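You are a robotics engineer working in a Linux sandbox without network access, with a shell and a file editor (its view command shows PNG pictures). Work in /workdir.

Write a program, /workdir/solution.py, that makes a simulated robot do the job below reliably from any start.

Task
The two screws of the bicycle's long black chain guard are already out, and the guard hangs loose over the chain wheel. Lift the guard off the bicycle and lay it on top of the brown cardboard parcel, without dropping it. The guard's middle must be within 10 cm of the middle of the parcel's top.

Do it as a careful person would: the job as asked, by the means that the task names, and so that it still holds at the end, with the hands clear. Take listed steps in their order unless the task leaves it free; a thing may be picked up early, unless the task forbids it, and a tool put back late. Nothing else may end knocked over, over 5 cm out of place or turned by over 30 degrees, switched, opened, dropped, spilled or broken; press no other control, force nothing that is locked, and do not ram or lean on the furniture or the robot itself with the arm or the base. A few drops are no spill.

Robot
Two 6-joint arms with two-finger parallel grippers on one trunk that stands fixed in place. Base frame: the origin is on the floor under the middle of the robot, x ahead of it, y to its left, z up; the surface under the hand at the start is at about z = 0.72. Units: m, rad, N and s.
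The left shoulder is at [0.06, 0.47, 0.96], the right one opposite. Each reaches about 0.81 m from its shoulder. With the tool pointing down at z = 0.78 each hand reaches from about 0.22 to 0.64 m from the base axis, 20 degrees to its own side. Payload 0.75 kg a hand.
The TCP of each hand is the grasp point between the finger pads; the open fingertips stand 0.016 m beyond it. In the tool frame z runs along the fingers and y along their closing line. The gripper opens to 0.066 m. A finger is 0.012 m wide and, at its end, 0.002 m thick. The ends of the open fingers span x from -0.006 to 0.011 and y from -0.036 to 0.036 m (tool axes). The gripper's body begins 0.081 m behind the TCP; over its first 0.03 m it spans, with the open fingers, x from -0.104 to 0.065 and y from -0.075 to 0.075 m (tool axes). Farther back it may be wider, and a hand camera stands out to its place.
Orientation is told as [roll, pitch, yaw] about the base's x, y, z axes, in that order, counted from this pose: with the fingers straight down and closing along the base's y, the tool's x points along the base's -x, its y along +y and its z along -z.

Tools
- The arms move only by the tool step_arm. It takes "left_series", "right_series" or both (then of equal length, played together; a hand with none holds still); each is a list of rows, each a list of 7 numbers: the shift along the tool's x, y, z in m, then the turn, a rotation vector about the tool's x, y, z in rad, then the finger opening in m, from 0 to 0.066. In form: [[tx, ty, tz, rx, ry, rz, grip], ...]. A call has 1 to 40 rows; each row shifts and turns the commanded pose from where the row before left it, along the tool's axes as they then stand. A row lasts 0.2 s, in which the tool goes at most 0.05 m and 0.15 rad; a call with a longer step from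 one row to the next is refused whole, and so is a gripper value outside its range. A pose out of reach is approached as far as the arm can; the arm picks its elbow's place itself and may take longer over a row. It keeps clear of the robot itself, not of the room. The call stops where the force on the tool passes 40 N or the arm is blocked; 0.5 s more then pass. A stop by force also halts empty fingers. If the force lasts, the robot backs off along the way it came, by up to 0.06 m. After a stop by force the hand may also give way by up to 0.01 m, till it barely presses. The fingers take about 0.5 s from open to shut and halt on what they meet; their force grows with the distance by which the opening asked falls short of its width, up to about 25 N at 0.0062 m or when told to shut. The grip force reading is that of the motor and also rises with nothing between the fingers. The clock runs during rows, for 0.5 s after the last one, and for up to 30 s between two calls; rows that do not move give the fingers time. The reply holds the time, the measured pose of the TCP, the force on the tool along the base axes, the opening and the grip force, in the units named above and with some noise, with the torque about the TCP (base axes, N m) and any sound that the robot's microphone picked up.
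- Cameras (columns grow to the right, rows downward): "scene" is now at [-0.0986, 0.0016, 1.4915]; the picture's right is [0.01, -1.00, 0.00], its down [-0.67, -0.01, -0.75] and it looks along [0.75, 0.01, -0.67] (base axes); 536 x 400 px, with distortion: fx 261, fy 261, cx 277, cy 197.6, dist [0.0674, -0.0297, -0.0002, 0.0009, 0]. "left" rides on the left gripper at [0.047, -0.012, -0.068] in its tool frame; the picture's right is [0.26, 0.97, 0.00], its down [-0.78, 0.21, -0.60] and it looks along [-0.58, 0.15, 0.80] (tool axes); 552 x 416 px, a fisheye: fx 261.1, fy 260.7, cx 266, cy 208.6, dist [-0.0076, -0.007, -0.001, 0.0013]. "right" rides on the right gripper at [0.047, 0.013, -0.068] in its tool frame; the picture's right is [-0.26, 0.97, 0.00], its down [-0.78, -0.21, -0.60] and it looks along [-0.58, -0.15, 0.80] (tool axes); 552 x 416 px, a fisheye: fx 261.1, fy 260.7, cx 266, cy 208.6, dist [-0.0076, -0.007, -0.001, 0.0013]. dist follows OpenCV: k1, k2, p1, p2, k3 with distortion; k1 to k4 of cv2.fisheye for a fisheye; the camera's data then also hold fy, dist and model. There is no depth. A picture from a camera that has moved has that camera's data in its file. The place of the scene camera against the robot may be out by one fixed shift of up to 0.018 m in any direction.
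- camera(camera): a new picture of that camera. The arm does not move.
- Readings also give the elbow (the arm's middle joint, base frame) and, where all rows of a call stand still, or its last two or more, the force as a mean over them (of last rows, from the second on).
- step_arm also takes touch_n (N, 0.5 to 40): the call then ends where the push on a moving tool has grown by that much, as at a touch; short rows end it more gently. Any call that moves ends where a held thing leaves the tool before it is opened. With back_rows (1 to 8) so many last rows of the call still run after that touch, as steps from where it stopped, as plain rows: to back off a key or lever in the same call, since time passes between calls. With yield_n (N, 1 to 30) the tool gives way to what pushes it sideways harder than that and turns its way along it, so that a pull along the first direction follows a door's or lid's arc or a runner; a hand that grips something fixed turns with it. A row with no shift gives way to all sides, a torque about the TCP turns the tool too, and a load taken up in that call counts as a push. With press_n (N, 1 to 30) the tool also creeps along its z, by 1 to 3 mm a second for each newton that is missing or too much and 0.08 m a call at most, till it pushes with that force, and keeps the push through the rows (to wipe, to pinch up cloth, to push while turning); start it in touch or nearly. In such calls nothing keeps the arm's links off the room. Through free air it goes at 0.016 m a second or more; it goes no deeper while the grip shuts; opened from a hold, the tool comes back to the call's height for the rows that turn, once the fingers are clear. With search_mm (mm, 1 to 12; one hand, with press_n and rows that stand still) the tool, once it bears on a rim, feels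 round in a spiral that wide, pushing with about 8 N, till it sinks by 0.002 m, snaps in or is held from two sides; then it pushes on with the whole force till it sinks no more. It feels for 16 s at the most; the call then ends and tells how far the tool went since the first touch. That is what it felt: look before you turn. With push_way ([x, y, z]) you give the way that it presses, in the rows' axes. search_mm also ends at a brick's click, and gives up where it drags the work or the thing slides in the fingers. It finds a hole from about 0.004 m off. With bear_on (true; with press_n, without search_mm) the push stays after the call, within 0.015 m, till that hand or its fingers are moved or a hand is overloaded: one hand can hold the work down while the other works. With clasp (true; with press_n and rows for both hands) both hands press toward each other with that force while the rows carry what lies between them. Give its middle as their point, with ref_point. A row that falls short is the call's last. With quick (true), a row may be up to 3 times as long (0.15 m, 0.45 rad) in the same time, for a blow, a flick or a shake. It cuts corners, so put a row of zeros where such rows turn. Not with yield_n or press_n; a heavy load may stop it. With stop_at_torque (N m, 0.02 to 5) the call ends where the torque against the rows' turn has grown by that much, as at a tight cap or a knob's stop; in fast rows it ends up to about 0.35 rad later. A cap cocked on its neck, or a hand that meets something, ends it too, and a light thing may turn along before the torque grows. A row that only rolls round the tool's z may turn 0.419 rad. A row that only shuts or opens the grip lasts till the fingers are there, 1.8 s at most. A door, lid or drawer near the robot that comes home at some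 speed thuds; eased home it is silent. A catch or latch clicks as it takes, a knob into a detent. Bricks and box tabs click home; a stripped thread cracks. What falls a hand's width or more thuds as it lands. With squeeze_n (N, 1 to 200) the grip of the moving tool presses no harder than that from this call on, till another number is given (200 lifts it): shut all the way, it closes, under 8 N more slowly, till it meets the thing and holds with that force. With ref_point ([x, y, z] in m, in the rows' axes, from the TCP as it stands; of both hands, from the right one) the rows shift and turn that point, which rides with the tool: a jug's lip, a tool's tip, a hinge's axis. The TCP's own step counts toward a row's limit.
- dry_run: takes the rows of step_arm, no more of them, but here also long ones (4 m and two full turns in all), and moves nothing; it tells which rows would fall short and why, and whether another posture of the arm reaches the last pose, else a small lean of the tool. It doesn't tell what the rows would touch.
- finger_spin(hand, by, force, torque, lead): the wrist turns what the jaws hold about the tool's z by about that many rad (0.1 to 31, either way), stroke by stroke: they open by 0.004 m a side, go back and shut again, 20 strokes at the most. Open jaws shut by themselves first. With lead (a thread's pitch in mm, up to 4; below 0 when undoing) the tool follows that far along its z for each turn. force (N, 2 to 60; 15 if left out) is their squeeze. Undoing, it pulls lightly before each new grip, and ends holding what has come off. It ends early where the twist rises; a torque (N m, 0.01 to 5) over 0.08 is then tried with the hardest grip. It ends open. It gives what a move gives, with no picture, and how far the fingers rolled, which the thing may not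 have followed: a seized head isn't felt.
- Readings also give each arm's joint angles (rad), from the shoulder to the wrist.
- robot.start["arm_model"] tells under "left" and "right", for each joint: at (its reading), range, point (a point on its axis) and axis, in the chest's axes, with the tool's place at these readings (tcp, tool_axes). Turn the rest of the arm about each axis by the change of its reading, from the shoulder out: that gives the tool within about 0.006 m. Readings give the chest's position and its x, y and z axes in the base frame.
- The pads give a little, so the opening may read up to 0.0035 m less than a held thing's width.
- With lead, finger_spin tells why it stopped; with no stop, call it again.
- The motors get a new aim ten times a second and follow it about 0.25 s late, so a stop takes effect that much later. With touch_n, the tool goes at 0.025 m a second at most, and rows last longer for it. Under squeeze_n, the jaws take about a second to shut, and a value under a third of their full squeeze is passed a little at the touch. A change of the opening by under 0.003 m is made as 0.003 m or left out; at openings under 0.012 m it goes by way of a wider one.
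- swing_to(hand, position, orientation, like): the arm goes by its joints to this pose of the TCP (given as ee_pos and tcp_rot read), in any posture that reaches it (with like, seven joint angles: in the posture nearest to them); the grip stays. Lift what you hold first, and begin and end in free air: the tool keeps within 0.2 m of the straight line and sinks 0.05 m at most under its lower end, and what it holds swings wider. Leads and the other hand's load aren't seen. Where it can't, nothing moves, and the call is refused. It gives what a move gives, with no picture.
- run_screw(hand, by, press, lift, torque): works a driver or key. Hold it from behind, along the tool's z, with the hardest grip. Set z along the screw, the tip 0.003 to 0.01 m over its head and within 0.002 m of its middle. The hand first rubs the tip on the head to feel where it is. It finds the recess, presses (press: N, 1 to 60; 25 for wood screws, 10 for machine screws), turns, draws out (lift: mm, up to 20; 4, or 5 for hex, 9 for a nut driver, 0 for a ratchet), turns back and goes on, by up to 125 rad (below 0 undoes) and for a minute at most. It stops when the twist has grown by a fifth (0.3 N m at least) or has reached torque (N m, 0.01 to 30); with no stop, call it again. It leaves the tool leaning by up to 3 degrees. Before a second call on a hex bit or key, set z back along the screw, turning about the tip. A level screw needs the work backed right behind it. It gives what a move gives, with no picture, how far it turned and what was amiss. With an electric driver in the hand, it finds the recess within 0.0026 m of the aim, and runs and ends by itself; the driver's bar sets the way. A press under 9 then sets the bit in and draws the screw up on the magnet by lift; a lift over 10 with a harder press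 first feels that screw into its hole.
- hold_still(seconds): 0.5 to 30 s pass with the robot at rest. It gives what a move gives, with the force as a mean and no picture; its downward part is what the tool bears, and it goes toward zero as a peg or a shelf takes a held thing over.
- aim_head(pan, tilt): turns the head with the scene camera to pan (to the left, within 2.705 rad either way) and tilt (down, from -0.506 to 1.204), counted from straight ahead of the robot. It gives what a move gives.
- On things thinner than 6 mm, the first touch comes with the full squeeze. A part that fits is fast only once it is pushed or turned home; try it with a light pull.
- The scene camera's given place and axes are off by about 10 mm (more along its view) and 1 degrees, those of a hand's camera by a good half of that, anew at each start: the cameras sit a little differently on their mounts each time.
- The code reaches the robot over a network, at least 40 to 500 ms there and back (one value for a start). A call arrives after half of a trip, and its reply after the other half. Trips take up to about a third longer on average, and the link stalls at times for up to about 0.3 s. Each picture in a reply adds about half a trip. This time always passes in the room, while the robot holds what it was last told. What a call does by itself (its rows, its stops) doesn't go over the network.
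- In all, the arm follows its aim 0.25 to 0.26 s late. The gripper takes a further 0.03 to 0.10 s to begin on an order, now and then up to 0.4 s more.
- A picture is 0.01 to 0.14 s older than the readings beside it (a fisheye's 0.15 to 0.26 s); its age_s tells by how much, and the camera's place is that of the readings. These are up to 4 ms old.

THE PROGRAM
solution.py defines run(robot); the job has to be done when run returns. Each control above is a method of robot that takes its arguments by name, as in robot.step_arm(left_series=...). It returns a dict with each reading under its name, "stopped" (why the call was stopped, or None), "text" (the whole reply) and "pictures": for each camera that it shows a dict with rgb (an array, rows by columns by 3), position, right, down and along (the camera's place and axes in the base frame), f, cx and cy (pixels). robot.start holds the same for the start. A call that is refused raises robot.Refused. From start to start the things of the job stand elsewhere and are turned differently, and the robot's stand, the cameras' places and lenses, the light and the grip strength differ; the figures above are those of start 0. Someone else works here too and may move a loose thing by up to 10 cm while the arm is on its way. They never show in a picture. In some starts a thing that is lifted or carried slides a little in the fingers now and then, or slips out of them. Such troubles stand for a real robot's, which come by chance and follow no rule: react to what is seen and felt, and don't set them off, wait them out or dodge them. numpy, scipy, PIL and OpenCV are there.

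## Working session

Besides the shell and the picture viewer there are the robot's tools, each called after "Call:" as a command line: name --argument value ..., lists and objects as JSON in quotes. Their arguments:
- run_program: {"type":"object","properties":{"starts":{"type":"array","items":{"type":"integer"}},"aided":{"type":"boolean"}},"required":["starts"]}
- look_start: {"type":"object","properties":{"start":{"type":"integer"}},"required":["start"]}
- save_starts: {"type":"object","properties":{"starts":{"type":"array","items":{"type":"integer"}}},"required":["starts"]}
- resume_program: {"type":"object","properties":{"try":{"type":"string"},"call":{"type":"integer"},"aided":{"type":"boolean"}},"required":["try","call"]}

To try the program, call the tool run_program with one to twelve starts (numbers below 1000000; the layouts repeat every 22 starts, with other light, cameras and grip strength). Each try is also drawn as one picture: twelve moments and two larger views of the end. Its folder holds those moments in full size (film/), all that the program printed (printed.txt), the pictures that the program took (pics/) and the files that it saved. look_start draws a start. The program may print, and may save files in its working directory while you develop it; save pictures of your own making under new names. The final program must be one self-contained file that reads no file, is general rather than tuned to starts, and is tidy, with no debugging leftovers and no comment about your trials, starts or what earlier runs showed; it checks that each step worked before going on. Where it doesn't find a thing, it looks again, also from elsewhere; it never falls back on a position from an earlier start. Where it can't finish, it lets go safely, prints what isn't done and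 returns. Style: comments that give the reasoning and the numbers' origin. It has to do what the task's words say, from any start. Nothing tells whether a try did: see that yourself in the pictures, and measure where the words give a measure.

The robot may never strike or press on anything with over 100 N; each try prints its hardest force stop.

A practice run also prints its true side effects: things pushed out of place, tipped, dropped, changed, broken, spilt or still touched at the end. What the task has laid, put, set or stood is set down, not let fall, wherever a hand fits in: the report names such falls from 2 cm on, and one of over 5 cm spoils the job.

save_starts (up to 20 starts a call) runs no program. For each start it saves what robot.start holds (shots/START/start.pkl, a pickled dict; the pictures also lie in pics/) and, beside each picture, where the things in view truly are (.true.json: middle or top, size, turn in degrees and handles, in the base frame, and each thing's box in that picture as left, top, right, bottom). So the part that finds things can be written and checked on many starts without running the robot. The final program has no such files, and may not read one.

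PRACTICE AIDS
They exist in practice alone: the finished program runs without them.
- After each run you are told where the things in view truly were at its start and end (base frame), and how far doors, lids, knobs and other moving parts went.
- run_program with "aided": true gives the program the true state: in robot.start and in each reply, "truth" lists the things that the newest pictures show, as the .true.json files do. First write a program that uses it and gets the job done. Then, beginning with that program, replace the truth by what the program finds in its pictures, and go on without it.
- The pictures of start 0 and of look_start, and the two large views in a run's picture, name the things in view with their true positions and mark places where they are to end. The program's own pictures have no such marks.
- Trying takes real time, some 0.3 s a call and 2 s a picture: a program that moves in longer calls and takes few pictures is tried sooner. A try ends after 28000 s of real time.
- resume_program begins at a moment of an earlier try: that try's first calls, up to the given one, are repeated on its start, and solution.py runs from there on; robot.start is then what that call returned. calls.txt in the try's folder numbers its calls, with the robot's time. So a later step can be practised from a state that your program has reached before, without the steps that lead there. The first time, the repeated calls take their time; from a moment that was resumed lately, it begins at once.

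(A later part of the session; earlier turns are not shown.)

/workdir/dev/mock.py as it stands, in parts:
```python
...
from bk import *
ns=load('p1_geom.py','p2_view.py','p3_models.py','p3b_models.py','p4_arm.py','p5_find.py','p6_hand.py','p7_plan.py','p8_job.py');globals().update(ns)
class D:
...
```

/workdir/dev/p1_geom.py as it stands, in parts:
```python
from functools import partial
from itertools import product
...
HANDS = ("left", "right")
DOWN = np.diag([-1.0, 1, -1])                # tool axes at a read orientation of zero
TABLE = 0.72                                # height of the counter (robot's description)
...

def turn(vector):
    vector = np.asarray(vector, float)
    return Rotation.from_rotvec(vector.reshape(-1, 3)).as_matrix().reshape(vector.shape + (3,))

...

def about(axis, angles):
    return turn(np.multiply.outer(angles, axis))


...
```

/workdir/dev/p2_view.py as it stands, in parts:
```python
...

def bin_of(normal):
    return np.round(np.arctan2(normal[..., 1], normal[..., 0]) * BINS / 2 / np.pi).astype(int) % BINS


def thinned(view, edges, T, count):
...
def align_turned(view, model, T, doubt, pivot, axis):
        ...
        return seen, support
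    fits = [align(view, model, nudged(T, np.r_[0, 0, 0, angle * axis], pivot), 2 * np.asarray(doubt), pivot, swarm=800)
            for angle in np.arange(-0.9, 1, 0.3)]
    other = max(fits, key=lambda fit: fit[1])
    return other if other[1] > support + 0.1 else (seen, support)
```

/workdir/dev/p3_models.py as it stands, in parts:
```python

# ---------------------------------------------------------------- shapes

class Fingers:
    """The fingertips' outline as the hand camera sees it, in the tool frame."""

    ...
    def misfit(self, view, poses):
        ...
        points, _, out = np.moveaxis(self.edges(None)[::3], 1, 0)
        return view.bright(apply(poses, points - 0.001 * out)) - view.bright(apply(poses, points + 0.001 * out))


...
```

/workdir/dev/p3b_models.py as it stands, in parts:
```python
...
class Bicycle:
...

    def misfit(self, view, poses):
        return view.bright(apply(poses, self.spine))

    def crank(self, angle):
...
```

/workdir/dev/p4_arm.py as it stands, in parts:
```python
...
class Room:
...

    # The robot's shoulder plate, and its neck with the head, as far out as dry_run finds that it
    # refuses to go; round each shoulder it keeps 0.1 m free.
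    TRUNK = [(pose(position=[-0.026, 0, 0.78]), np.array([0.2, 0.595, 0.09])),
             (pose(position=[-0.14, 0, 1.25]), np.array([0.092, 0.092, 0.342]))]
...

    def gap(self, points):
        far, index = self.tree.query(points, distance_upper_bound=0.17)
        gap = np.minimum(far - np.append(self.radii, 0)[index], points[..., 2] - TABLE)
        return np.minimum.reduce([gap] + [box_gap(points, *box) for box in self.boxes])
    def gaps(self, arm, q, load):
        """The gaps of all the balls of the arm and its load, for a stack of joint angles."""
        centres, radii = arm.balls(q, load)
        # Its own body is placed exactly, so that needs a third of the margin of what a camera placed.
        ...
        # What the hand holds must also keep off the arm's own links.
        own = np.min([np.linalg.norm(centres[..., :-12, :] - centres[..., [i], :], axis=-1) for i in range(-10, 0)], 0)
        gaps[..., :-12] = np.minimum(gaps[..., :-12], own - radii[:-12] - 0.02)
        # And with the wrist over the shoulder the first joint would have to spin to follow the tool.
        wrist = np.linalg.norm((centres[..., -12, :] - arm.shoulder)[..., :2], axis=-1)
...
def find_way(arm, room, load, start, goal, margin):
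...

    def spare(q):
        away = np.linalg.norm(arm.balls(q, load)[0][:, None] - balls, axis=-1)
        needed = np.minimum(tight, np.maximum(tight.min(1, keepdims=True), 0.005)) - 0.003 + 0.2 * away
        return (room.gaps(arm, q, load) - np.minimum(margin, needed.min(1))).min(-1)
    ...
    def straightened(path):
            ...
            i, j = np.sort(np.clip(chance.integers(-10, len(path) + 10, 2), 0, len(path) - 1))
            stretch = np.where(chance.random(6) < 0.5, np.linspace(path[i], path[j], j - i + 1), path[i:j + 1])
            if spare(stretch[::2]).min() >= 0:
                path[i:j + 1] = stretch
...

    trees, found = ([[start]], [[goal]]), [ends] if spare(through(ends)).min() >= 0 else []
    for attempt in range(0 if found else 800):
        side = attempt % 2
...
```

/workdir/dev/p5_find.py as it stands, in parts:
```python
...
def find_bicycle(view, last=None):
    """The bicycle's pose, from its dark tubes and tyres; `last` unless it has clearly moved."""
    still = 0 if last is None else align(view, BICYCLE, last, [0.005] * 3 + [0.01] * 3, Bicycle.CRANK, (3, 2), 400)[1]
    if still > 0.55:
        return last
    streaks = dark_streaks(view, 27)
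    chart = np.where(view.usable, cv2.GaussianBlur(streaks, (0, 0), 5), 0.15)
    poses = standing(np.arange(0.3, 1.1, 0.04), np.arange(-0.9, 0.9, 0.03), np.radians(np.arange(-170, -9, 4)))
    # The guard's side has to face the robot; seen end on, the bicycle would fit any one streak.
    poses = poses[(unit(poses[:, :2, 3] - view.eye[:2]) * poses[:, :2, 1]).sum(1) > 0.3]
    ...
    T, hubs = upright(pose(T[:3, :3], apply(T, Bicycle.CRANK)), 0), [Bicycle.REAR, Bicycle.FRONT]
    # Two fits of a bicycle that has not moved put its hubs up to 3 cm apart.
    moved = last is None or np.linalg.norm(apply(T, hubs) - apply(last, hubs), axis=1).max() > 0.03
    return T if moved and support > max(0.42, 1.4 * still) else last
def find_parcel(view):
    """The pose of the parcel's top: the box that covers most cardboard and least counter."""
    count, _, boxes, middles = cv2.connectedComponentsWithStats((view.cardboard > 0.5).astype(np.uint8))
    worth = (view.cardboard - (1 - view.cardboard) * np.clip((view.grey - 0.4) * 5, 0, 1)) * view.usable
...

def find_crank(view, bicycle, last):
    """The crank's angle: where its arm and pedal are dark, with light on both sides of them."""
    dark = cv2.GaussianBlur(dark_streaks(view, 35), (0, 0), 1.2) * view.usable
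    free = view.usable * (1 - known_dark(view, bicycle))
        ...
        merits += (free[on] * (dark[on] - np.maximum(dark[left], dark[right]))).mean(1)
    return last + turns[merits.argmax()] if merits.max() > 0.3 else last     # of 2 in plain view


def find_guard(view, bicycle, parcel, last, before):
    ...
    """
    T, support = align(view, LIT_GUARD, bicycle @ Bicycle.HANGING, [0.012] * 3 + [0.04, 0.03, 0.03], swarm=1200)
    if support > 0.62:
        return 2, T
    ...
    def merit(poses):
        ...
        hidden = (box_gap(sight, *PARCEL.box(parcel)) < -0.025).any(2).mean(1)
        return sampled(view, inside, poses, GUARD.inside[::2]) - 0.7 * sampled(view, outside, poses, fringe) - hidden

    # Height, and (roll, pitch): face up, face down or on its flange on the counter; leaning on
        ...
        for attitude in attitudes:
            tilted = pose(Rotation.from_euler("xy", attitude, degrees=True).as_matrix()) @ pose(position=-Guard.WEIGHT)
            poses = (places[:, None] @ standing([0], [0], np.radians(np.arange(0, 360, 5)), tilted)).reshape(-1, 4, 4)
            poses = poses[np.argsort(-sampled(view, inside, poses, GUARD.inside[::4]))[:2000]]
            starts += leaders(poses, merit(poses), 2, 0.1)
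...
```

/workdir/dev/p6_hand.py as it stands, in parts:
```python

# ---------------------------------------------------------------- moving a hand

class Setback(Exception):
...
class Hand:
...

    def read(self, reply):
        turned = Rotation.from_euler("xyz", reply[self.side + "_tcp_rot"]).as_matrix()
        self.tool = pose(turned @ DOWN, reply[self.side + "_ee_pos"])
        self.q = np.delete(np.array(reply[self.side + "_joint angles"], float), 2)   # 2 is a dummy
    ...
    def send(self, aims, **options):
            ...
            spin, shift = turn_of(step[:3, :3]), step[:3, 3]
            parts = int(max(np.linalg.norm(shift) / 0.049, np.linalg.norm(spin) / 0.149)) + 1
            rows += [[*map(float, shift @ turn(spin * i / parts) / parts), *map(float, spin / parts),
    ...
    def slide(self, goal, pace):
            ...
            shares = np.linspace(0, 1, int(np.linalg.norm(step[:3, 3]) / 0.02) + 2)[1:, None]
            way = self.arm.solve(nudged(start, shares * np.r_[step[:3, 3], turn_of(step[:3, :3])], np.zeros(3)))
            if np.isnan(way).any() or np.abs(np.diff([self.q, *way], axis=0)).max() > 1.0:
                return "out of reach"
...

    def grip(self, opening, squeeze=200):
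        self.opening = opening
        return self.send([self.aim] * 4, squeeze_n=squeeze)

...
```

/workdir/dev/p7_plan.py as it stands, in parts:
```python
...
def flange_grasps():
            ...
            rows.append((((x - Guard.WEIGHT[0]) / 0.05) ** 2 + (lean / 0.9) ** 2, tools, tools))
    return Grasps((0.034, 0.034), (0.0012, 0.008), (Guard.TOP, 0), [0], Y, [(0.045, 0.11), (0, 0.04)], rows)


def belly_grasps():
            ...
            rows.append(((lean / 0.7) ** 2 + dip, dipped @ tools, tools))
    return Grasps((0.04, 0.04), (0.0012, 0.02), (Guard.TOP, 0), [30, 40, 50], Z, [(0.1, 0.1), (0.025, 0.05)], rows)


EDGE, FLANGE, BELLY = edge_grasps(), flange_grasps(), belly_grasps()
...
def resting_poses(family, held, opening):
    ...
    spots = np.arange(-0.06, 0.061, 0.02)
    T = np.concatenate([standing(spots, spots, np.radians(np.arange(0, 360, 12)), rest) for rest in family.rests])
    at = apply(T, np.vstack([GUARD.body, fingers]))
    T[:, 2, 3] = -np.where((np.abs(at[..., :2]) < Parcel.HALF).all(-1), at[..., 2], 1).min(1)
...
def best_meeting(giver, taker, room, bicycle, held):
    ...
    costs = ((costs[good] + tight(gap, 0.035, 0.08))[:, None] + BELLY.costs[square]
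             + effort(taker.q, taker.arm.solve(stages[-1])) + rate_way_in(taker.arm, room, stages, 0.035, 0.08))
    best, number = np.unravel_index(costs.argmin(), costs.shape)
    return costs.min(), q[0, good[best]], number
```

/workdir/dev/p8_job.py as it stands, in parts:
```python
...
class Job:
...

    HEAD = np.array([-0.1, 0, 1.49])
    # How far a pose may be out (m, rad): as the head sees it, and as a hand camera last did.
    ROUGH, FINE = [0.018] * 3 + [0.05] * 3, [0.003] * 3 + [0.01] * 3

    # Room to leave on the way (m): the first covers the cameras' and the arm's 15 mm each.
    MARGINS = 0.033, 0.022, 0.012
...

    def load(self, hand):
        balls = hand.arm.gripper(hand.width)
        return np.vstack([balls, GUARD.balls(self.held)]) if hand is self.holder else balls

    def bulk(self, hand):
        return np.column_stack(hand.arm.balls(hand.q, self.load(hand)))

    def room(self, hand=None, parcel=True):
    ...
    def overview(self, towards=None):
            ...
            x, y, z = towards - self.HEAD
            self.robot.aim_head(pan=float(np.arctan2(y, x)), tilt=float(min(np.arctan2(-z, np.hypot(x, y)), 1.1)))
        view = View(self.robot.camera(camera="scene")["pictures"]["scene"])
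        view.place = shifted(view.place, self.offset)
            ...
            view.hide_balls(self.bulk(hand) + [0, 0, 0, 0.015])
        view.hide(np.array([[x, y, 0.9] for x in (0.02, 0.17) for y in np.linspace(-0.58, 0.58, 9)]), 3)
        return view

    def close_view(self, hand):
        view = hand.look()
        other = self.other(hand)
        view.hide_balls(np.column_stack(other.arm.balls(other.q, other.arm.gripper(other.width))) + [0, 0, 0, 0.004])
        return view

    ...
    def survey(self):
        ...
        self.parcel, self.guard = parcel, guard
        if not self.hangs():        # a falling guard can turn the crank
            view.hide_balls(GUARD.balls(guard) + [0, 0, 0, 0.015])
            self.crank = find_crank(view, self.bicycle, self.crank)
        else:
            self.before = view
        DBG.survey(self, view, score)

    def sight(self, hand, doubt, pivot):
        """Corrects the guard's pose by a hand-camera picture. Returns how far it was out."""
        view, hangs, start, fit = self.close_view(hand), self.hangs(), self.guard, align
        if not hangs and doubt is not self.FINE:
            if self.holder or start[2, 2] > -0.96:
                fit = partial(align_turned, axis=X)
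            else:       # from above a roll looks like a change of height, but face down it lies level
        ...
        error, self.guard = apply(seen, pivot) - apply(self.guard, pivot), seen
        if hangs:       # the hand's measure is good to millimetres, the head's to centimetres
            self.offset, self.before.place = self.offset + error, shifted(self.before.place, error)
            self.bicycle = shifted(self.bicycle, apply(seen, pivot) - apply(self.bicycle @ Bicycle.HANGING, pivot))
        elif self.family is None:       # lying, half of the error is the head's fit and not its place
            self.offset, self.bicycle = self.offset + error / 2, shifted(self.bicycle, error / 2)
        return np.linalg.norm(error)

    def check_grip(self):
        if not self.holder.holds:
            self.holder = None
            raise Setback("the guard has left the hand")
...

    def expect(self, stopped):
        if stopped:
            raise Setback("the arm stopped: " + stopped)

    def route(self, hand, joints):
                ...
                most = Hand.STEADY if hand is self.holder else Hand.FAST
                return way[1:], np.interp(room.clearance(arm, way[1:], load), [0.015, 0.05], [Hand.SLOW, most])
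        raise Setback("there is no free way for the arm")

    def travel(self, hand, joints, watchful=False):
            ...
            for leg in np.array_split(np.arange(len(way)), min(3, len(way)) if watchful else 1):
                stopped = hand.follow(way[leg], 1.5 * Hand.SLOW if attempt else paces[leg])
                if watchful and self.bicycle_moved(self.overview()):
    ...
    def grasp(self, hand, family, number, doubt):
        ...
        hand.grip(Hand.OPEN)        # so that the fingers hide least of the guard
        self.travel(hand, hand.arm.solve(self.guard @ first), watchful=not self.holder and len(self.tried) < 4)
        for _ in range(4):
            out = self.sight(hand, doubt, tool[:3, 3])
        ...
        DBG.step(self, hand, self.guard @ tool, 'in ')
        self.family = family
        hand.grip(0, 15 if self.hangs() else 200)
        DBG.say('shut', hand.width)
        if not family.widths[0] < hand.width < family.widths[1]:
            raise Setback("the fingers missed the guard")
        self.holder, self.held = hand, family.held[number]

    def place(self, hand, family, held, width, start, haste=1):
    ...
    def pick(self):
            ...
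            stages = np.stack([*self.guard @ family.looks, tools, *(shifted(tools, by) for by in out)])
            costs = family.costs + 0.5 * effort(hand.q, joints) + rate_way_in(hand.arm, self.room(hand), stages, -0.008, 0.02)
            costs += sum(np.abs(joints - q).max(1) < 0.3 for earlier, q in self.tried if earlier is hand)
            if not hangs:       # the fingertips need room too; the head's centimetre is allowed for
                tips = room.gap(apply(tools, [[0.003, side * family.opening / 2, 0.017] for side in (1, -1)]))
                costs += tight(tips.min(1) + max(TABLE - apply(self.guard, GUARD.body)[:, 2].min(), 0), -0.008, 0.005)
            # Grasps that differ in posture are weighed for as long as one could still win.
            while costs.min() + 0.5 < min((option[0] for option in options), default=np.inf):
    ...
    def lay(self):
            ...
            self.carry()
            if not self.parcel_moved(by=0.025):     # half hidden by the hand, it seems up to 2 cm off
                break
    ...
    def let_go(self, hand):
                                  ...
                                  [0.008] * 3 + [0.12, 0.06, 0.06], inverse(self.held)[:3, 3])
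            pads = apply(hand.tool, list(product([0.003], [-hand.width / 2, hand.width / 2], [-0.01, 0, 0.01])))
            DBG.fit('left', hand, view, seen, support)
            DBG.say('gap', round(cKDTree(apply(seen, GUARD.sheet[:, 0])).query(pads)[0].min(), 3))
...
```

```bash
cd /workdir/dev; cat > k4.py <<'E'
from data import *
import glob
cases=[];seen=set()
for d in sorted(glob.glob('../runs/*_start*'))[::-1]:
    s=int(d.split('start')[-1]);r=int(d.split('/')[-1][:3])
    if r<44 or s in seen or s%22==8: continue
    try: L=pickle.load(open(d+'/log.pkl','rb'));x=L[0];assert x[0]=='survey'
    except Exception: continue
    seen.add(s)
    v=View(x[1]);v.place=x[2];v.usable=x[3].copy();b=find_bicycle(v)
    if b is None: print(s,'none');continue
    v.hide_balls(GUARD.balls(x[4])+[0,0,0,.015]);cases.append((f'{s}',x[1],x[2],v.usable,x[4],b,221))
pickle.dump(cases,open('crank_cases3.pkl','wb'));print(len(cases))
E
OMP_NUM_THREADS=1 python3 k4.py
cat > k5.py <<'E'
from data import *
import inspect
def fc(view, bicycle, last):
    dark = cv2.GaussianBlur(dark_streaks(view, 35), (0, 0), 1.2) * view.usable
    free = view.usable * (1 - known_dark(view, bicycle))
    turns = np.radians(np.arange(-180, 180, 1.5))
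    cranks, merits = bicycle @ pose(about(-Y, last + turns), Bicycle.CRANK), -0.15 * np.abs(turns)
    for ends, clear in ([[0.1, -0.088, 0], [0.17, -0.088, 0]], 0.022), ([[0.178, -0.12, 0], [0.178, -0.19, 0]], 0.06):
        on, left, right = (view.cell(view.project(apply(cranks, along(ends, 0.01)[0] + by * Z))) for by in (0, clear, -clear))
        merits += (free[on] * (dark[on] - np.maximum(dark[left], dark[right]))).mean(1)
    return np.degrees(last+turns),merits
for f in 'crank_cases3.pkl','crank_cases2.pkl':
  for n,lens,place,us,g,b,t in pickle.load(open(f,'rb')):
    if n.endswith('e'): continue
    v=View(lens);v.place=place;v.usable=us.copy()
    a,m=fc(v,b,Bicycle.PEDAL);print(f'{n}({int(n.split("/")[0])%22}) {a[m.argmax()]-t:.0f} {m[abs(a-t)<12].max():.1f}/{m[abs(a-t)>20].max():.1f}',end=' | ')
E
OMP_NUM_THREADS=1 python3 k5.py
```

```text
99
893(13) -3 0.9/0.3 | 889(9) 3 1.4/0.3 | 887(7) 54 0.4/0.6 | 885(5) -2 0.7/-0.1 | 883(3) 2 1.3/0.2 | 877(19) 3 1.3/0.1 | 865(7) 56 0.3/0.6 | 863(5) -4 0.5/-0.0 | 861(3) 4 1.4/0.1 | 843(7) 94 0.4/0.6 | 821(7) 88 0.3/0.6 | 799(7) 56 0.2/0.6 | 777(7) 90 0.1/0.5 | 752(4) 2 1.3/0.2 | 736(10) -3 0.6/0.1 | 728(2) 9 1.3/0.4 | 704(0) 0 0.8/0.1 | 9(9) 0 1.0/0.4 | 54(10) 0 0.7/0.3 | 53(9) 4 1.5/0.2 | 500(16) 2 1.3/0.1 | 293(7) 57 0.3/0.7 | 290(4) -4 0.8/0.3 | 636(20) 2 1.2/0.3 | 625(9) 0 0.9/0.4 | 619(3) 0 1.2/0.3 | 614(20) 3 1.3/0.2 | 600(6) 2 1.1/0.2 | 641(3) 2 1.1/0.3 | 137(5) -6 0.6/-0.1 | 620(4) -4 0.8/0.3 | 618(2) -3 0.7/0.1 | 617(1) -2 1.4/0.1 | 616(0) 10 1.4/0.5 | 615(21) 6 1.6/0.2 | 613(19) 0 1.1/0.3 | 612(18) -2 1.4/0.3 | 611(17) 4 1.7/0.2 | 610(16) 3 1.2/0.2 | 609(15) 4 1.5/0.1 | 608(14) -2 1.3/0.4 | 607(13) -2 1.1/0.2 | 606(12) -6 0.7/0.2 | 605(11) -3 1.6/0.3 | 604(10) 7 1.2/0.0 | 603(9) -2 0.8/0.4 | 49(5) -3 1.0/-0.1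 | 93(5) -3 0.8/-0.1 | 71(5) -6 0.8/-0.1 | 115(5) -6 0.8/-0.1 | 5(5) -4 0.9/-0.1 | 27(5) -2 0.9/-0.1 | 579(7) 54 0.0/0.6 | 557(7) 60 0.4/0.6 | 570(20) -4 0.8/0.6 | 564(14) -3 1.4/0.4 | 562(12) 0 1.1/0.1 | 554(4) 2 1.4/0.2 | 553(3) -2 0.8/0.3 | 551(1) 2 1.4/0.1 | 544(16) 2 1.1/-0.0 | 543(15) -2 1.1/0.2 | 530(2) -3 1.0/0.0 | 528(0) -2 0.7/0.3 | 505(21) 3 1.3/-0.0 | 503(19) -3 1.3/0.3 | 484(0) -2 0.6/0.1 | 519(13) -4 0.7/0.2 | 509(3) 3 1.2/0.1 | 504(20) -2 0.9/0.5 | 501(17) -8 0.6/0.4 | 497(13) -2 1.0/0.2 | 474(12) -3 1.1/0.2 | 466(4) 2 1.2/0.1 | 465(3) 0 0.9/0.3 | 499(15) 7 1.6/0.2 | 495(11) -6 0.7/0.2 | 494(10) 4 1.0/0.0 | 490(6) 2 0.8/0.0 | 486(2) -2 0.9/0.4 | 480(18) 0 1.3/0.3 | 476(14) 0 1.3/0.2 | 471(9) -3 0.8/0.5 | 469(7) 58 0.3/0.6 | 463(1) -4 1.3/0.3 | 449(9) 3 1.6/0.1 | 447(7) 0 0.5/0.4 | 444(4) -2 1.3/0.4 | 443(3) -4 0.6/0.3 | 427(9) 2 1.3/0.4 | 425(7) 87 0.2/0.6 | 422(4) -8 0.7/0.3 | 421(3) 2 1.5/0.1 | 405(9) 3 1.1/0.4 | 403(7) 57 0.3/0.7 | 400(4) -2 1.5/0.2 | 399(3) 4 1.5/0.0 | 337(7) 57 0.4/0.6 | 315(7) 54 0.5/0.5 | 558/0(8) -1 0.8/0.4 | 558/0(8) -1 0.8/0.4 | 580/0(8) 4 0.9/0.6 | 800/0(8) 2 0.8/0.5 | 822/0(8) 5 1.0/0.6 | 844/0(8) 2 0.8/0.6 | 712/0(8) -4 1.1/0.7 | 800/0(8) 2 0.8/0.5 | 866/0(8) 2 1.0/0.6 | 888/0(8) 2 0.9/0.6 | 910/0(8) 4 0.8/0.8 | 932/0(8) -1 0.8/0.6 | 
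```

```bash
cd /workdir/dev; cat > /tmp/e.py <<'E'
from ed import sub
sub('p5_find.py',[('''def find_crank(view, bicycle, last):
    """The crank's angle: where its arm and pedal are dark, with light on both sides of them."""
''','''def find_crank(view, bicycle, last, least):
    """The crank's angle: where its arm and pedal are dark, with light on both sides of them.

    That gives a merit of up to 1 for each; under `least` in all, the crank is taken not to have turned.
    """
'''),
('''    return last + turns[merits.argmax()] if merits.max() > 0.3 else last     # of 2 in plain view
''','''    by = turns[merits.argmax()]
    # The bicycle's own place is unsure by up to 3 cm, which at the pedal looks like 0.2 rad.
    return last + by if merits.max() > least and abs(by) > 0.2 else last
'''),
('''    # Two fits of a bicycle that has not moved put its hubs up to 3 cm apart.
''','''    # The head camera is a degree or so out, so up to 3 cm at the hubs does not count as a move.
''')])
sub('p8_job.py',[('''        if not self.hangs():        # a falling guard can turn the crank
            view.hide_balls(GUARD.balls(guard) + [0, 0, 0, 0.015])
            self.crank = find_crank(view, self.bicycle, self.crank)
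        else:
            self.before = view
        DBG.survey(self, view, score)
''','''        DBG.survey(self, view, score)
        if self.hangs():
            self.before = deepcopy(view)
        # A guard that has come down has quite likely turned the crank, so less proof is needed.
        view.hide_balls(GUARD.balls(guard) + [0, 0, 0, 0.015])
        self.crank = find_crank(view, self.bicycle, self.crank, 0.9 if self.hangs() else 0.3)
        DBG.say('crank', round(np.degrees(self.crank)))
'''),
('''        if hangs:       # the hand's measure is good to millimetres, the head's to centimetres
            self.offset, self.before.place = self.offset + error, shifted(self.before.place, error)
            self.bicycle = shifted(self.bicycle, apply(seen, pivot) - apply(self.bicycle @ Bicycle.HANGING, pivot))
        elif self.family is None:       # lying, half of the error is the head's fit and not its place
            self.offset, self.bicycle = self.offset + error / 2, shifted(self.bicycle, error / 2)
''','''        if hangs:       # the hand's measure is good to millimetres, the head's to centimetres
            self.correct_head(error, apply(seen, pivot) - apply(self.bicycle @ Bicycle.HANGING, pivot))
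        elif self.family is None:       # lying, half of the error is the head's fit and not its place
            self.correct_head(error / 2, error / 2)
'''),
('''    def sight(self, hand, doubt, pivot):
''','''    def correct_head(self, error, bicycle_error):
        """Shifts the head camera's place, and the bicycle that was found with it."""
        self.offset, self.bicycle = self.offset + error, shifted(self.bicycle, bicycle_error)
        if self.before is not None:
            self.before.place = shifted(self.before.place, error)

    def sight(self, hand, doubt, pivot):
'''),
('''        self.family = family
        hand.grip(0, 15 if self.hangs() else 200)
''','''        hand.grip(0, 15 if self.hangs() else 200)
'''),
('''            raise Setback("the fingers missed the guard")
        self.holder, self.held = hand, family.held[number]
''','''            hand.grip(family.opening)
            raise Setback("the fingers missed the guard")
        self.holder, self.family, self.held = hand, family, family.held[number]
'''),
])
sub('p1_geom.py',[('from functools import partial','from copy import deepcopy\nfrom functools import partial')])
E
PYTHONPATH=. python3 /tmp/e.py; grep -n "" p1_geom.py p2_view.py p3_models.py p3b_models.py p4_arm.py p5_find.py p6_hand.py p7_plan.py p8_job.py | awk -F: '{l=length($0)-length($1)-length($2)-2; if(l>110 && $0 !~ /DBG/) print $1":"$2":"l}' | tr '\n' ' '; python3 -c "
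import scipy,numpy as np;print(scipy.__version__,np.__version__)
from scipy.spatial.transform import Rotation as R
print(R.from_rotvec(np.zeros((0,3))).as_matrix().shape)"; python3 -m pyflakes --version; python3 -m pycodestyle --version
```

```text
p2_view.py:233:119 p3_models.py:32:112 p4_arm.py:109:119 p4_arm.py:182:111 p5_find.py:41:118 p5_find.py:46:111 p5_find.py:112:118 p5_find.py:126:112 p5_find.py:143:117 p5_find.py:154:119 p5_find.py:155:118 p6_hand.py:97:112 p7_plan.py:84:115 p7_plan.py:129:114 p7_plan.py:187:112 p8_job.py:62:114 p8_job.py:73:117 p8_job.py:175:111 p8_job.py:208:111 p8_job.py:268:126 p8_job.py:272:118 p8_job.py:414:112 p8_job.py:441:111 1.16.1 2.3.5
(0, 3, 3)
python3.13: No module named pyflakes
python3.13: No module named pycodestyle
```

```bash
cd /workdir/dev; cat > p0_doc.py <<'E'
"""Lifts the loose chain guard off a bicycle and lays it on the cardboard parcel.

There is no depth camera, so every thing is placed by fitting a model of its known shape to the
edges in a picture: roughly from the head, then to millimetres from the hand that is to touch it.
The job goes in rounds, and each round starts from what is seen and felt:

1. find the bicycle, the parcel and the guard, turning the head if need be;
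2. choose the hand and the grasp, close in under the hand's camera and grip;
3. raise the guard clear of the crank and the brackets, then draw it outward;
4. carry it round the bicycle, by way of the other hand if the parcel is far;
5. set it down face down, slip the fingers out, draw back and look whether it lies there.

A step that fails raises a Setback, and the next round goes on from there.
Lengths are in m and angles in rad, unless a comment says otherwise.
"""

E
cat > /tmp/e.py <<'E'
from ed import sub
sub('p1_geom.py',[
('DOWN = np.diag([-1.0, 1, -1])                # tool','DOWN = np.diag([-1.0, 1, -1])               # tool'),
('''def turn(vector):
''','''def turn(vector):
    """The rotation matrix of a rotation vector, or a stack of them."""
'''),
('''def about(axis, angles):
''','''def about(axis, angles):
    """The rotation about an axis by one angle, or a stack for several."""
'''),
])
sub('p2_view.py',[
('''    fits = [align(view, model, nudged(T, np.r_[0, 0, 0, angle * axis], pivot), 2 * np.asarray(doubt), pivot, swarm=800)
            for angle in np.arange(-0.9, 1, 0.3)]
    other = max(fits, key=lambda fit: fit[1])
''','''    starts = [nudged(T, np.r_[0, 0, 0, angle * axis], pivot) for angle in np.arange(-0.9, 1, 0.3)]
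    fits = [align(view, model, start, 2 * np.asarray(doubt), pivot, swarm=800) for start in starts]
    other = max(fits, key=lambda fit: fit[1])
'''),
('''def bin_of(normal):
    return np.round(np.arctan2(normal[..., 1], normal[..., 0]) * BINS / 2 / np.pi).astype(int) % BINS
''','''def bin_of(normal):
    """Which of the BINS directions an edge's normal has."""
    return np.round(np.arctan2(normal[..., 1], normal[..., 0]) * BINS / 2 / np.pi).astype(int) % BINS
'''),
])
sub('p3_models.py',[
('''# ---------------------------------------------------------------- shapes
''','''# ---------------------------------------------------------------- shapes
# For `align`, each shape tells its edges as seen from an eye (in its own frame), and a misfit:
# how badly the picture's tones suit it at each of many poses.
'''),
('''        return view.bright(apply(poses, points - 0.001 * out)) - view.bright(apply(poses, points + 0.001 * out))
''','''        inside, outside = (apply(poses, points + by * out) for by in (-0.001, 0.001))
        return view.bright(inside) - view.bright(outside)
'''),
('''    def misfit(self, view, poses):
        cost = view.bright''','''    def misfit(self, view, poses):
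        """The plate has to lie on something dark, and its logo, if that is in sight, on gold."""
        cost = view.bright'''),
])
s=open('p3_models.py').read().rstrip('\n')+'\n';open('p3_models.py','w').write(s)
s='\n\n'+open('p3b_models.py').read().lstrip('\n');open('p3b_models.py','w').write(s)
sub('p4_arm.py',[
('''    # The robot's shoulder plate, and its neck with the head, as far out as dry_run finds that it
    # refuses to go; round each shoulder it keeps 0.1 m free.
''','''    # The robot's shoulder plate and its neck with the head, as large as the space that the robot
    # itself keeps the hands out of; round each shoulder it keeps 0.1 m free.
'''),
('''    def gap(self, points):
''','''    def gap(self, points):
        """How far points are from the nearest obstacle; the search for balls ends at 0.17 m."""
'''),
('''        """The gaps of all the balls of the arm and its load, for a stack of joint angles."""
''','''        """The gaps of the load's balls and, last, the 12 of the links, for a stack of joint angles."""
'''),
('''        own = np.min([np.linalg.norm(centres[..., :-12, :] - centres[..., [i], :], axis=-1) for i in range(-10, 0)], 0)
''','''        own = np.min([np.linalg.norm(centres[..., :-12, :] - centres[..., [i], :], axis=-1)
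                      for i in range(-10, 0)], 0)
'''),
('''            stretch = np.where(chance.random(6) < 0.5, np.linspace(path[i], path[j], j - i + 1), path[i:j + 1])
''','''            line = np.linspace(path[i], path[j], j - i + 1)
            stretch = np.where(chance.random(6) < 0.5, line, path[i:j + 1])
'''),
('''    def spare(q):
''','''    def spare(q):
        """How much more room there is at these joint angles than is needed."""
'''),
('''    trees, found = ([[start]], [[goal]]), [ends] if spare(through(ends)).min() >= 0 else []
''','''    trees = [[start]], [[goal]]
    found = [ends] if spare(through(ends)).min() >= 0 else []
'''),
])
sub('p5_find.py',[
('''    still = 0 if last is None else align(view, BICYCLE, last, [0.005] * 3 + [0.01] * 3, Bicycle.CRANK, (3, 2), 400)[1]
''','''    still = 0
    if last is not None:
        _, still = align(view, BICYCLE, last, [0.005] * 3 + [0.01] * 3, Bicycle.CRANK, (3, 2), 400)
'''),
('''    poses = standing(np.arange(0.3, 1.1, 0.04), np.arange(-0.9, 0.9, 0.03), np.radians(np.arange(-170, -9, 4)))
''','''    # The grid covers all that the arms reach in front of the robot.
    poses = standing(np.arange(0.3, 1.1, 0.04), np.arange(-0.9, 0.9, 0.03),
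                     np.radians(np.arange(-170, -9, 4)))
'''),
('''    for ends, clear in ([[0.1, -0.088, 0], [0.17, -0.088, 0]], 0.022), ([[0.178, -0.12, 0], [0.178, -0.19, 0]], 0.06):
''','''    for ends, clear in (([[0.1, -0.088, 0], [0.17, -0.088, 0]], 0.022),
                        ([[0.178, -0.12, 0], [0.178, -0.19, 0]], 0.06)):
'''),
('''    T, support = align(view, LIT_GUARD, bicycle @ Bicycle.HANGING, [0.012] * 3 + [0.04, 0.03, 0.03], swarm=1200)
''','''    hanging = bicycle @ Bicycle.HANGING
    T, support = align(view, LIT_GUARD, hanging, [0.012] * 3 + [0.04, 0.03, 0.03], swarm=1200)
'''),
('''        return sampled(view, inside, poses, GUARD.inside[::2]) - 0.7 * sampled(view, outside, poses, fringe) - hidden
''','''        return (sampled(view, inside, poses, GUARD.inside[::2])
                - 0.7 * sampled(view, outside, poses, fringe) - hidden)
'''),
('''            tilted = pose(Rotation.from_euler("xy", attitude, degrees=True).as_matrix()) @ pose(position=-Guard.WEIGHT)
            poses = (places[:, None] @ standing([0], [0], np.radians(np.arange(0, 360, 5)), tilted)).reshape(-1, 4, 4)
''','''            R = Rotation.from_euler("xy", attitude, degrees=True).as_matrix()
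            turned = standing([0], [0], np.radians(np.arange(0, 360, 5)), pose(R, -R @ Guard.WEIGHT))
            poses = (places[:, None] @ turned).reshape(-1, 4, 4)
'''),
('''    count, _, boxes, middles = cv2''','''    _, _, boxes, middles = cv2'''),
])
sub('p6_hand.py',[
('''            way = self.arm.solve(nudged(start, shares * np.r_[step[:3, 3], turn_of(step[:3, :3])], np.zeros(3)))
''','''            steps = shares * np.r_[step[:3, 3], turn_of(step[:3, :3])]
            way = self.arm.solve(nudged(start, steps, np.zeros(3)))
'''),
('''    def read(self, reply):
''','''    def read(self, reply):
        """Takes this hand's readings from a reply."""
'''),
('''            parts = int(max(''','''            # A row may go 0.05 m and 0.15 rad, and a call may have 40 rows.
            parts = int(max('''),
('''    def grip(self, opening, squeeze=200):
''','''    def grip(self, opening, squeeze=200):
        """Opens or shuts the fingers; four still rows (0.8 s) give them time."""
'''),
('''# ---------------------------------------------------------------- moving a hand
''','''# ---------------------------------------------------------------- moving a hand
'''),
])
sub('p7_plan.py',[
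('''    return Grasps((0.04, 0.04), (0.0012, 0.02), (Guard.TOP, 0), [30, 40, 50], Z, [(0.1, 0.1), (0.025, 0.05)], rows)
''','''    return Grasps((0.04, 0.04), (0.0012, 0.02), (Guard.TOP, 0), [30, 40, 50],
                  Z, [(0.1, 0.1), (0.025, 0.05)], rows)
'''),
('''    return Grasps((0.034, 0.034), (0.0012, 0.008), (Guard.TOP, 0), [0], Y, [(0.045, 0.11), (0, 0.04)], rows)
''','''    return Grasps((0.034, 0.034), (0.0012, 0.008), (Guard.TOP, 0), [0],
                  Y, [(0.045, 0.11), (0, 0.04)], rows)
'''),
('''    T = np.concatenate([standing(spots, spots, np.radians(np.arange(0, 360, 12)), rest) for rest in family.rests])
''','''    yaws = np.radians(np.arange(0, 360, 12))
    T = np.concatenate([standing(spots, spots, yaws, rest) for rest in family.rests])
'''),
('''             + effort(taker.q, taker.arm.solve(stages[-1])) + rate_way_in(taker.arm, room, stages, 0.035, 0.08))
''','''             + effort(taker.q, taker.arm.solve(stages[-1]))
             + rate_way_in(taker.arm, room, stages, 0.035, 0.08))
'''),
])
sub('p8_job.py',[
('''    HEAD = np.array([-0.1, 0, 1.49])
''','''    HEAD = np.array([-0.1, 0, 1.49])        # about where the head camera is, however it is turned
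'''),
('''[0.003] * 3 + [0.01] * 3

    # Room''','''[0.003] * 3 + [0.01] * 3
    # Room'''),
('''    def load(self, hand):
''','''    def load(self, hand):
        """Balls that cover the hand and what it holds, in the tool frame."""
'''),
('''    def bulk(self, hand):
''','''    def bulk(self, hand):
        """Balls that cover the whole arm and what it holds, in the base frame."""
'''),
('''            self.robot.aim_head(pan=float(np.arctan2(y, x)), tilt=float(min(np.arctan2(-z, np.hypot(x, y)), 1.1)))
''','''            tilt = np.clip(np.arctan2(-z, np.hypot(x, y)), -0.4, 1.1)       # within the neck's range
            self.robot.aim_head(pan=float(np.arctan2(y, x)), tilt=float(tilt))
'''),
('''        view.hide(np.array([[x, y, 0.9] for x in (0.02, 0.17) for y in np.linspace(-0.58, 0.58, 9)]), 3)
''','''        plate = np.array([[x, y, 0.9] for x in (0.02, 0.17) for y in np.linspace(-0.58, 0.58, 9)])
        view.hide(plate, 3)
'''),
('''        view = hand.look()
        other = self.other(hand)
        view.hide_balls(np.column_stack(other.arm.balls(other.q, other.arm.gripper(other.width))) + [0, 0, 0, 0.004])
''','''        """A hand-camera picture with the other arm masked, but not what that holds."""
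        view, other = hand.look(), self.other(hand)
        balls = np.column_stack(other.arm.balls(other.q, other.arm.gripper(other.width)))
        view.hide_balls(balls + [0, 0, 0, 0.004])
'''),
('''    def check_grip(self):
''','''    def check_grip(self):
        """Makes sure that the guard is still between the fingers."""
'''),
('''    def expect(self, stopped):
''','''    def expect(self, stopped):
        """Makes sure that a move ran to its end."""
'''),
('''                return way[1:], np.interp(room.clearance(arm, way[1:], load), [0.015, 0.05], [Hand.SLOW, most])
''','''                gaps = room.clearance(arm, way[1:], load)
                return way[1:], np.interp(gaps, [0.015, 0.05], [Hand.SLOW, most])
'''),
('''        self.travel(hand, hand.arm.solve(self.guard @ first), watchful=not self.holder and len(self.tried) < 4)
''','''        # The bicycle may be moved meanwhile; after three picks the hand camera alone is trusted with that.
        watchful = not self.holder and len(self.tried) < 4
        self.travel(hand, hand.arm.solve(self.guard @ first), watchful)
'''),
('''            costs = family.costs + 0.5 * effort(hand.q, joints) + rate_way_in(hand.arm, self.room(hand), stages, -0.008, 0.02)
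''','''            costs = family.costs + 0.5 * effort(hand.q, joints)
            costs += rate_way_in(hand.arm, self.room(hand), stages, -0.008, 0.02)
            # A grasp that has failed before gives way to a different one.
'''),
('''                tips = room.gap(apply(tools, [[0.003, side * family.opening / 2, 0.017] for side in (1, -1)]))
                costs += tight(tips.min(1) + max(TABLE - apply(self.guard, GUARD.body)[:, 2].min(), 0), -0.008, 0.005)
''','''                tips = apply(tools, [[0.003, side * family.opening / 2, 0.017] for side in (1, -1)])
                sunk = max(TABLE - apply(self.guard, GUARD.body)[:, 2].min(), 0)
                costs += tight(room.gap(tips).min(1) + sunk, -0.008, 0.005)
'''),
('''            pads = apply(hand.tool, list(product([0.003], [-hand.width / 2, hand.width / 2], [-0.01, 0, 0.01])))
''','''            pads = [[0.003, side * hand.width / 2, z] for side in (1, -1) for z in (-0.01, 0, 0.01)]
            gap = cKDTree(apply(seen, GUARD.sheet[:, 0])).query(apply(hand.tool, pads))[0].min()
'''),
('''            DBG.say('gap', round(cKDTree(apply(seen, GUARD.sheet[:, 0])).query(pads)[0].min(), 3))
            if support < 0.6 or cKDTree(apply(seen, GUARD.sheet[:, 0])).query(pads)[0].min() > 0.009:
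''','''            DBG.say('gap', round(gap, 3))
            if support < 0.6 or gap > 0.009:        # the picture shows no guard lying on a pad
'''),
('''            hand.send(shifted(hand.aim, -np.outer(np.arange(0, hand.tool[2, 3] - TABLE, 0.01), Z)), touch_n=15)
''','''            depths = np.arange(0, hand.tool[2, 3] - TABLE, 0.01)
            hand.send(shifted(hand.aim, -np.outer(depths, Z)), touch_n=15)
'''),
('''    # half hidden by the hand, it seems up to 2 cm off''','''    # a hand that half hides it can shift the fit by 2 cm'''),
('''    for _ in range(DBG.ROUNDS):
''','''    for _ in range(10):     # the job takes two rounds, and a guard that slips out up to three more
'''),
('''def run(robot):
''','''def run(robot):
    """Does the job, or lets go safely and prints what is not done."""
'''),
])
E
PYTHONPATH=. python3 /tmp/e.py
cat > mkfinal.py <<'E'
import re,ast,builtins
parts='p0_doc p1_geom p2_view p3_models p3b_models p4_arm p5_find p6_hand p7_plan p8_job'.split()
L=''.join(open(f'/workdir/dev/{p}.py').read() for p in parts).split('\n');out=[]
for i,l in enumerate(L):
    if l.strip().startswith('DBG.'): continue
    # an assignment that only the next debugging line reads
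    if '#dbg' in l: l=l.replace('stopped = ','').replace('#dbg','').rstrip()
    out.append(l)
s='\n'.join(out);assert 'DBG' not in s
open('/workdir/solution.py','w').write(s)
t=ast.parse(s)
for f in ast.walk(t):
    if isinstance(f,ast.FunctionDef):
        st={n.id for n in ast.walk(f) if isinstance(n,ast.Name) and isinstance(n.ctx,ast.Store)}|{a.arg for a in f.args.args}
        ld={n.id for n in ast.walk(f) if isinstance(n,ast.Name) and isinstance(n.ctx,ast.Load)}
        if st-ld-{'_','self'}: print('unused in',f.name,st-ld-{'_','self'})
words=re.findall(r'\w+',s)
for n in ast.walk(t):
    names=[n.name] if isinstance(n,(ast.FunctionDef,ast.ClassDef)) else [n.attr] if isinstance(n,ast.Attribute) and isinstance(n.ctx,ast.Store) else [n.id] if isinstance(n,ast.Name) and isinstance(n.ctx,ast.Store) else [a.asname or a.name.split('.')[-1] for a in n.names] if isinstance(n,(ast.Import,ast.ImportFrom)) else []
    for x in names:
        if words.count(x)<2: print('used once',x)
print(len(out),'lines; long:',[(i+1,len(l)) for i,l in enumerate(out) if len(l)>110])
E
grep -n -B1 "DBG.step" p8_job.py | grep "stopped ="
```

```text
319-            stopped = hand.slide(goal, Hand.SLOW)
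333-            stopped = hand.slide(shifted(goal, extra * Z), Hand.SLOW)
345-            stopped = hand.settle(raised, 0.008)      # in the light grip it pivots about its nose
408-        stopped = hand.slide(shifted(goal, -0.004 * Z), Hand.SLOW)
419-            stopped = hand.slide(shifted(tipped, -lower * Z), Hand.SLOW)
421-            stopped = hand.slide(shifted(hand.tool, out), Hand.SLOW)
```

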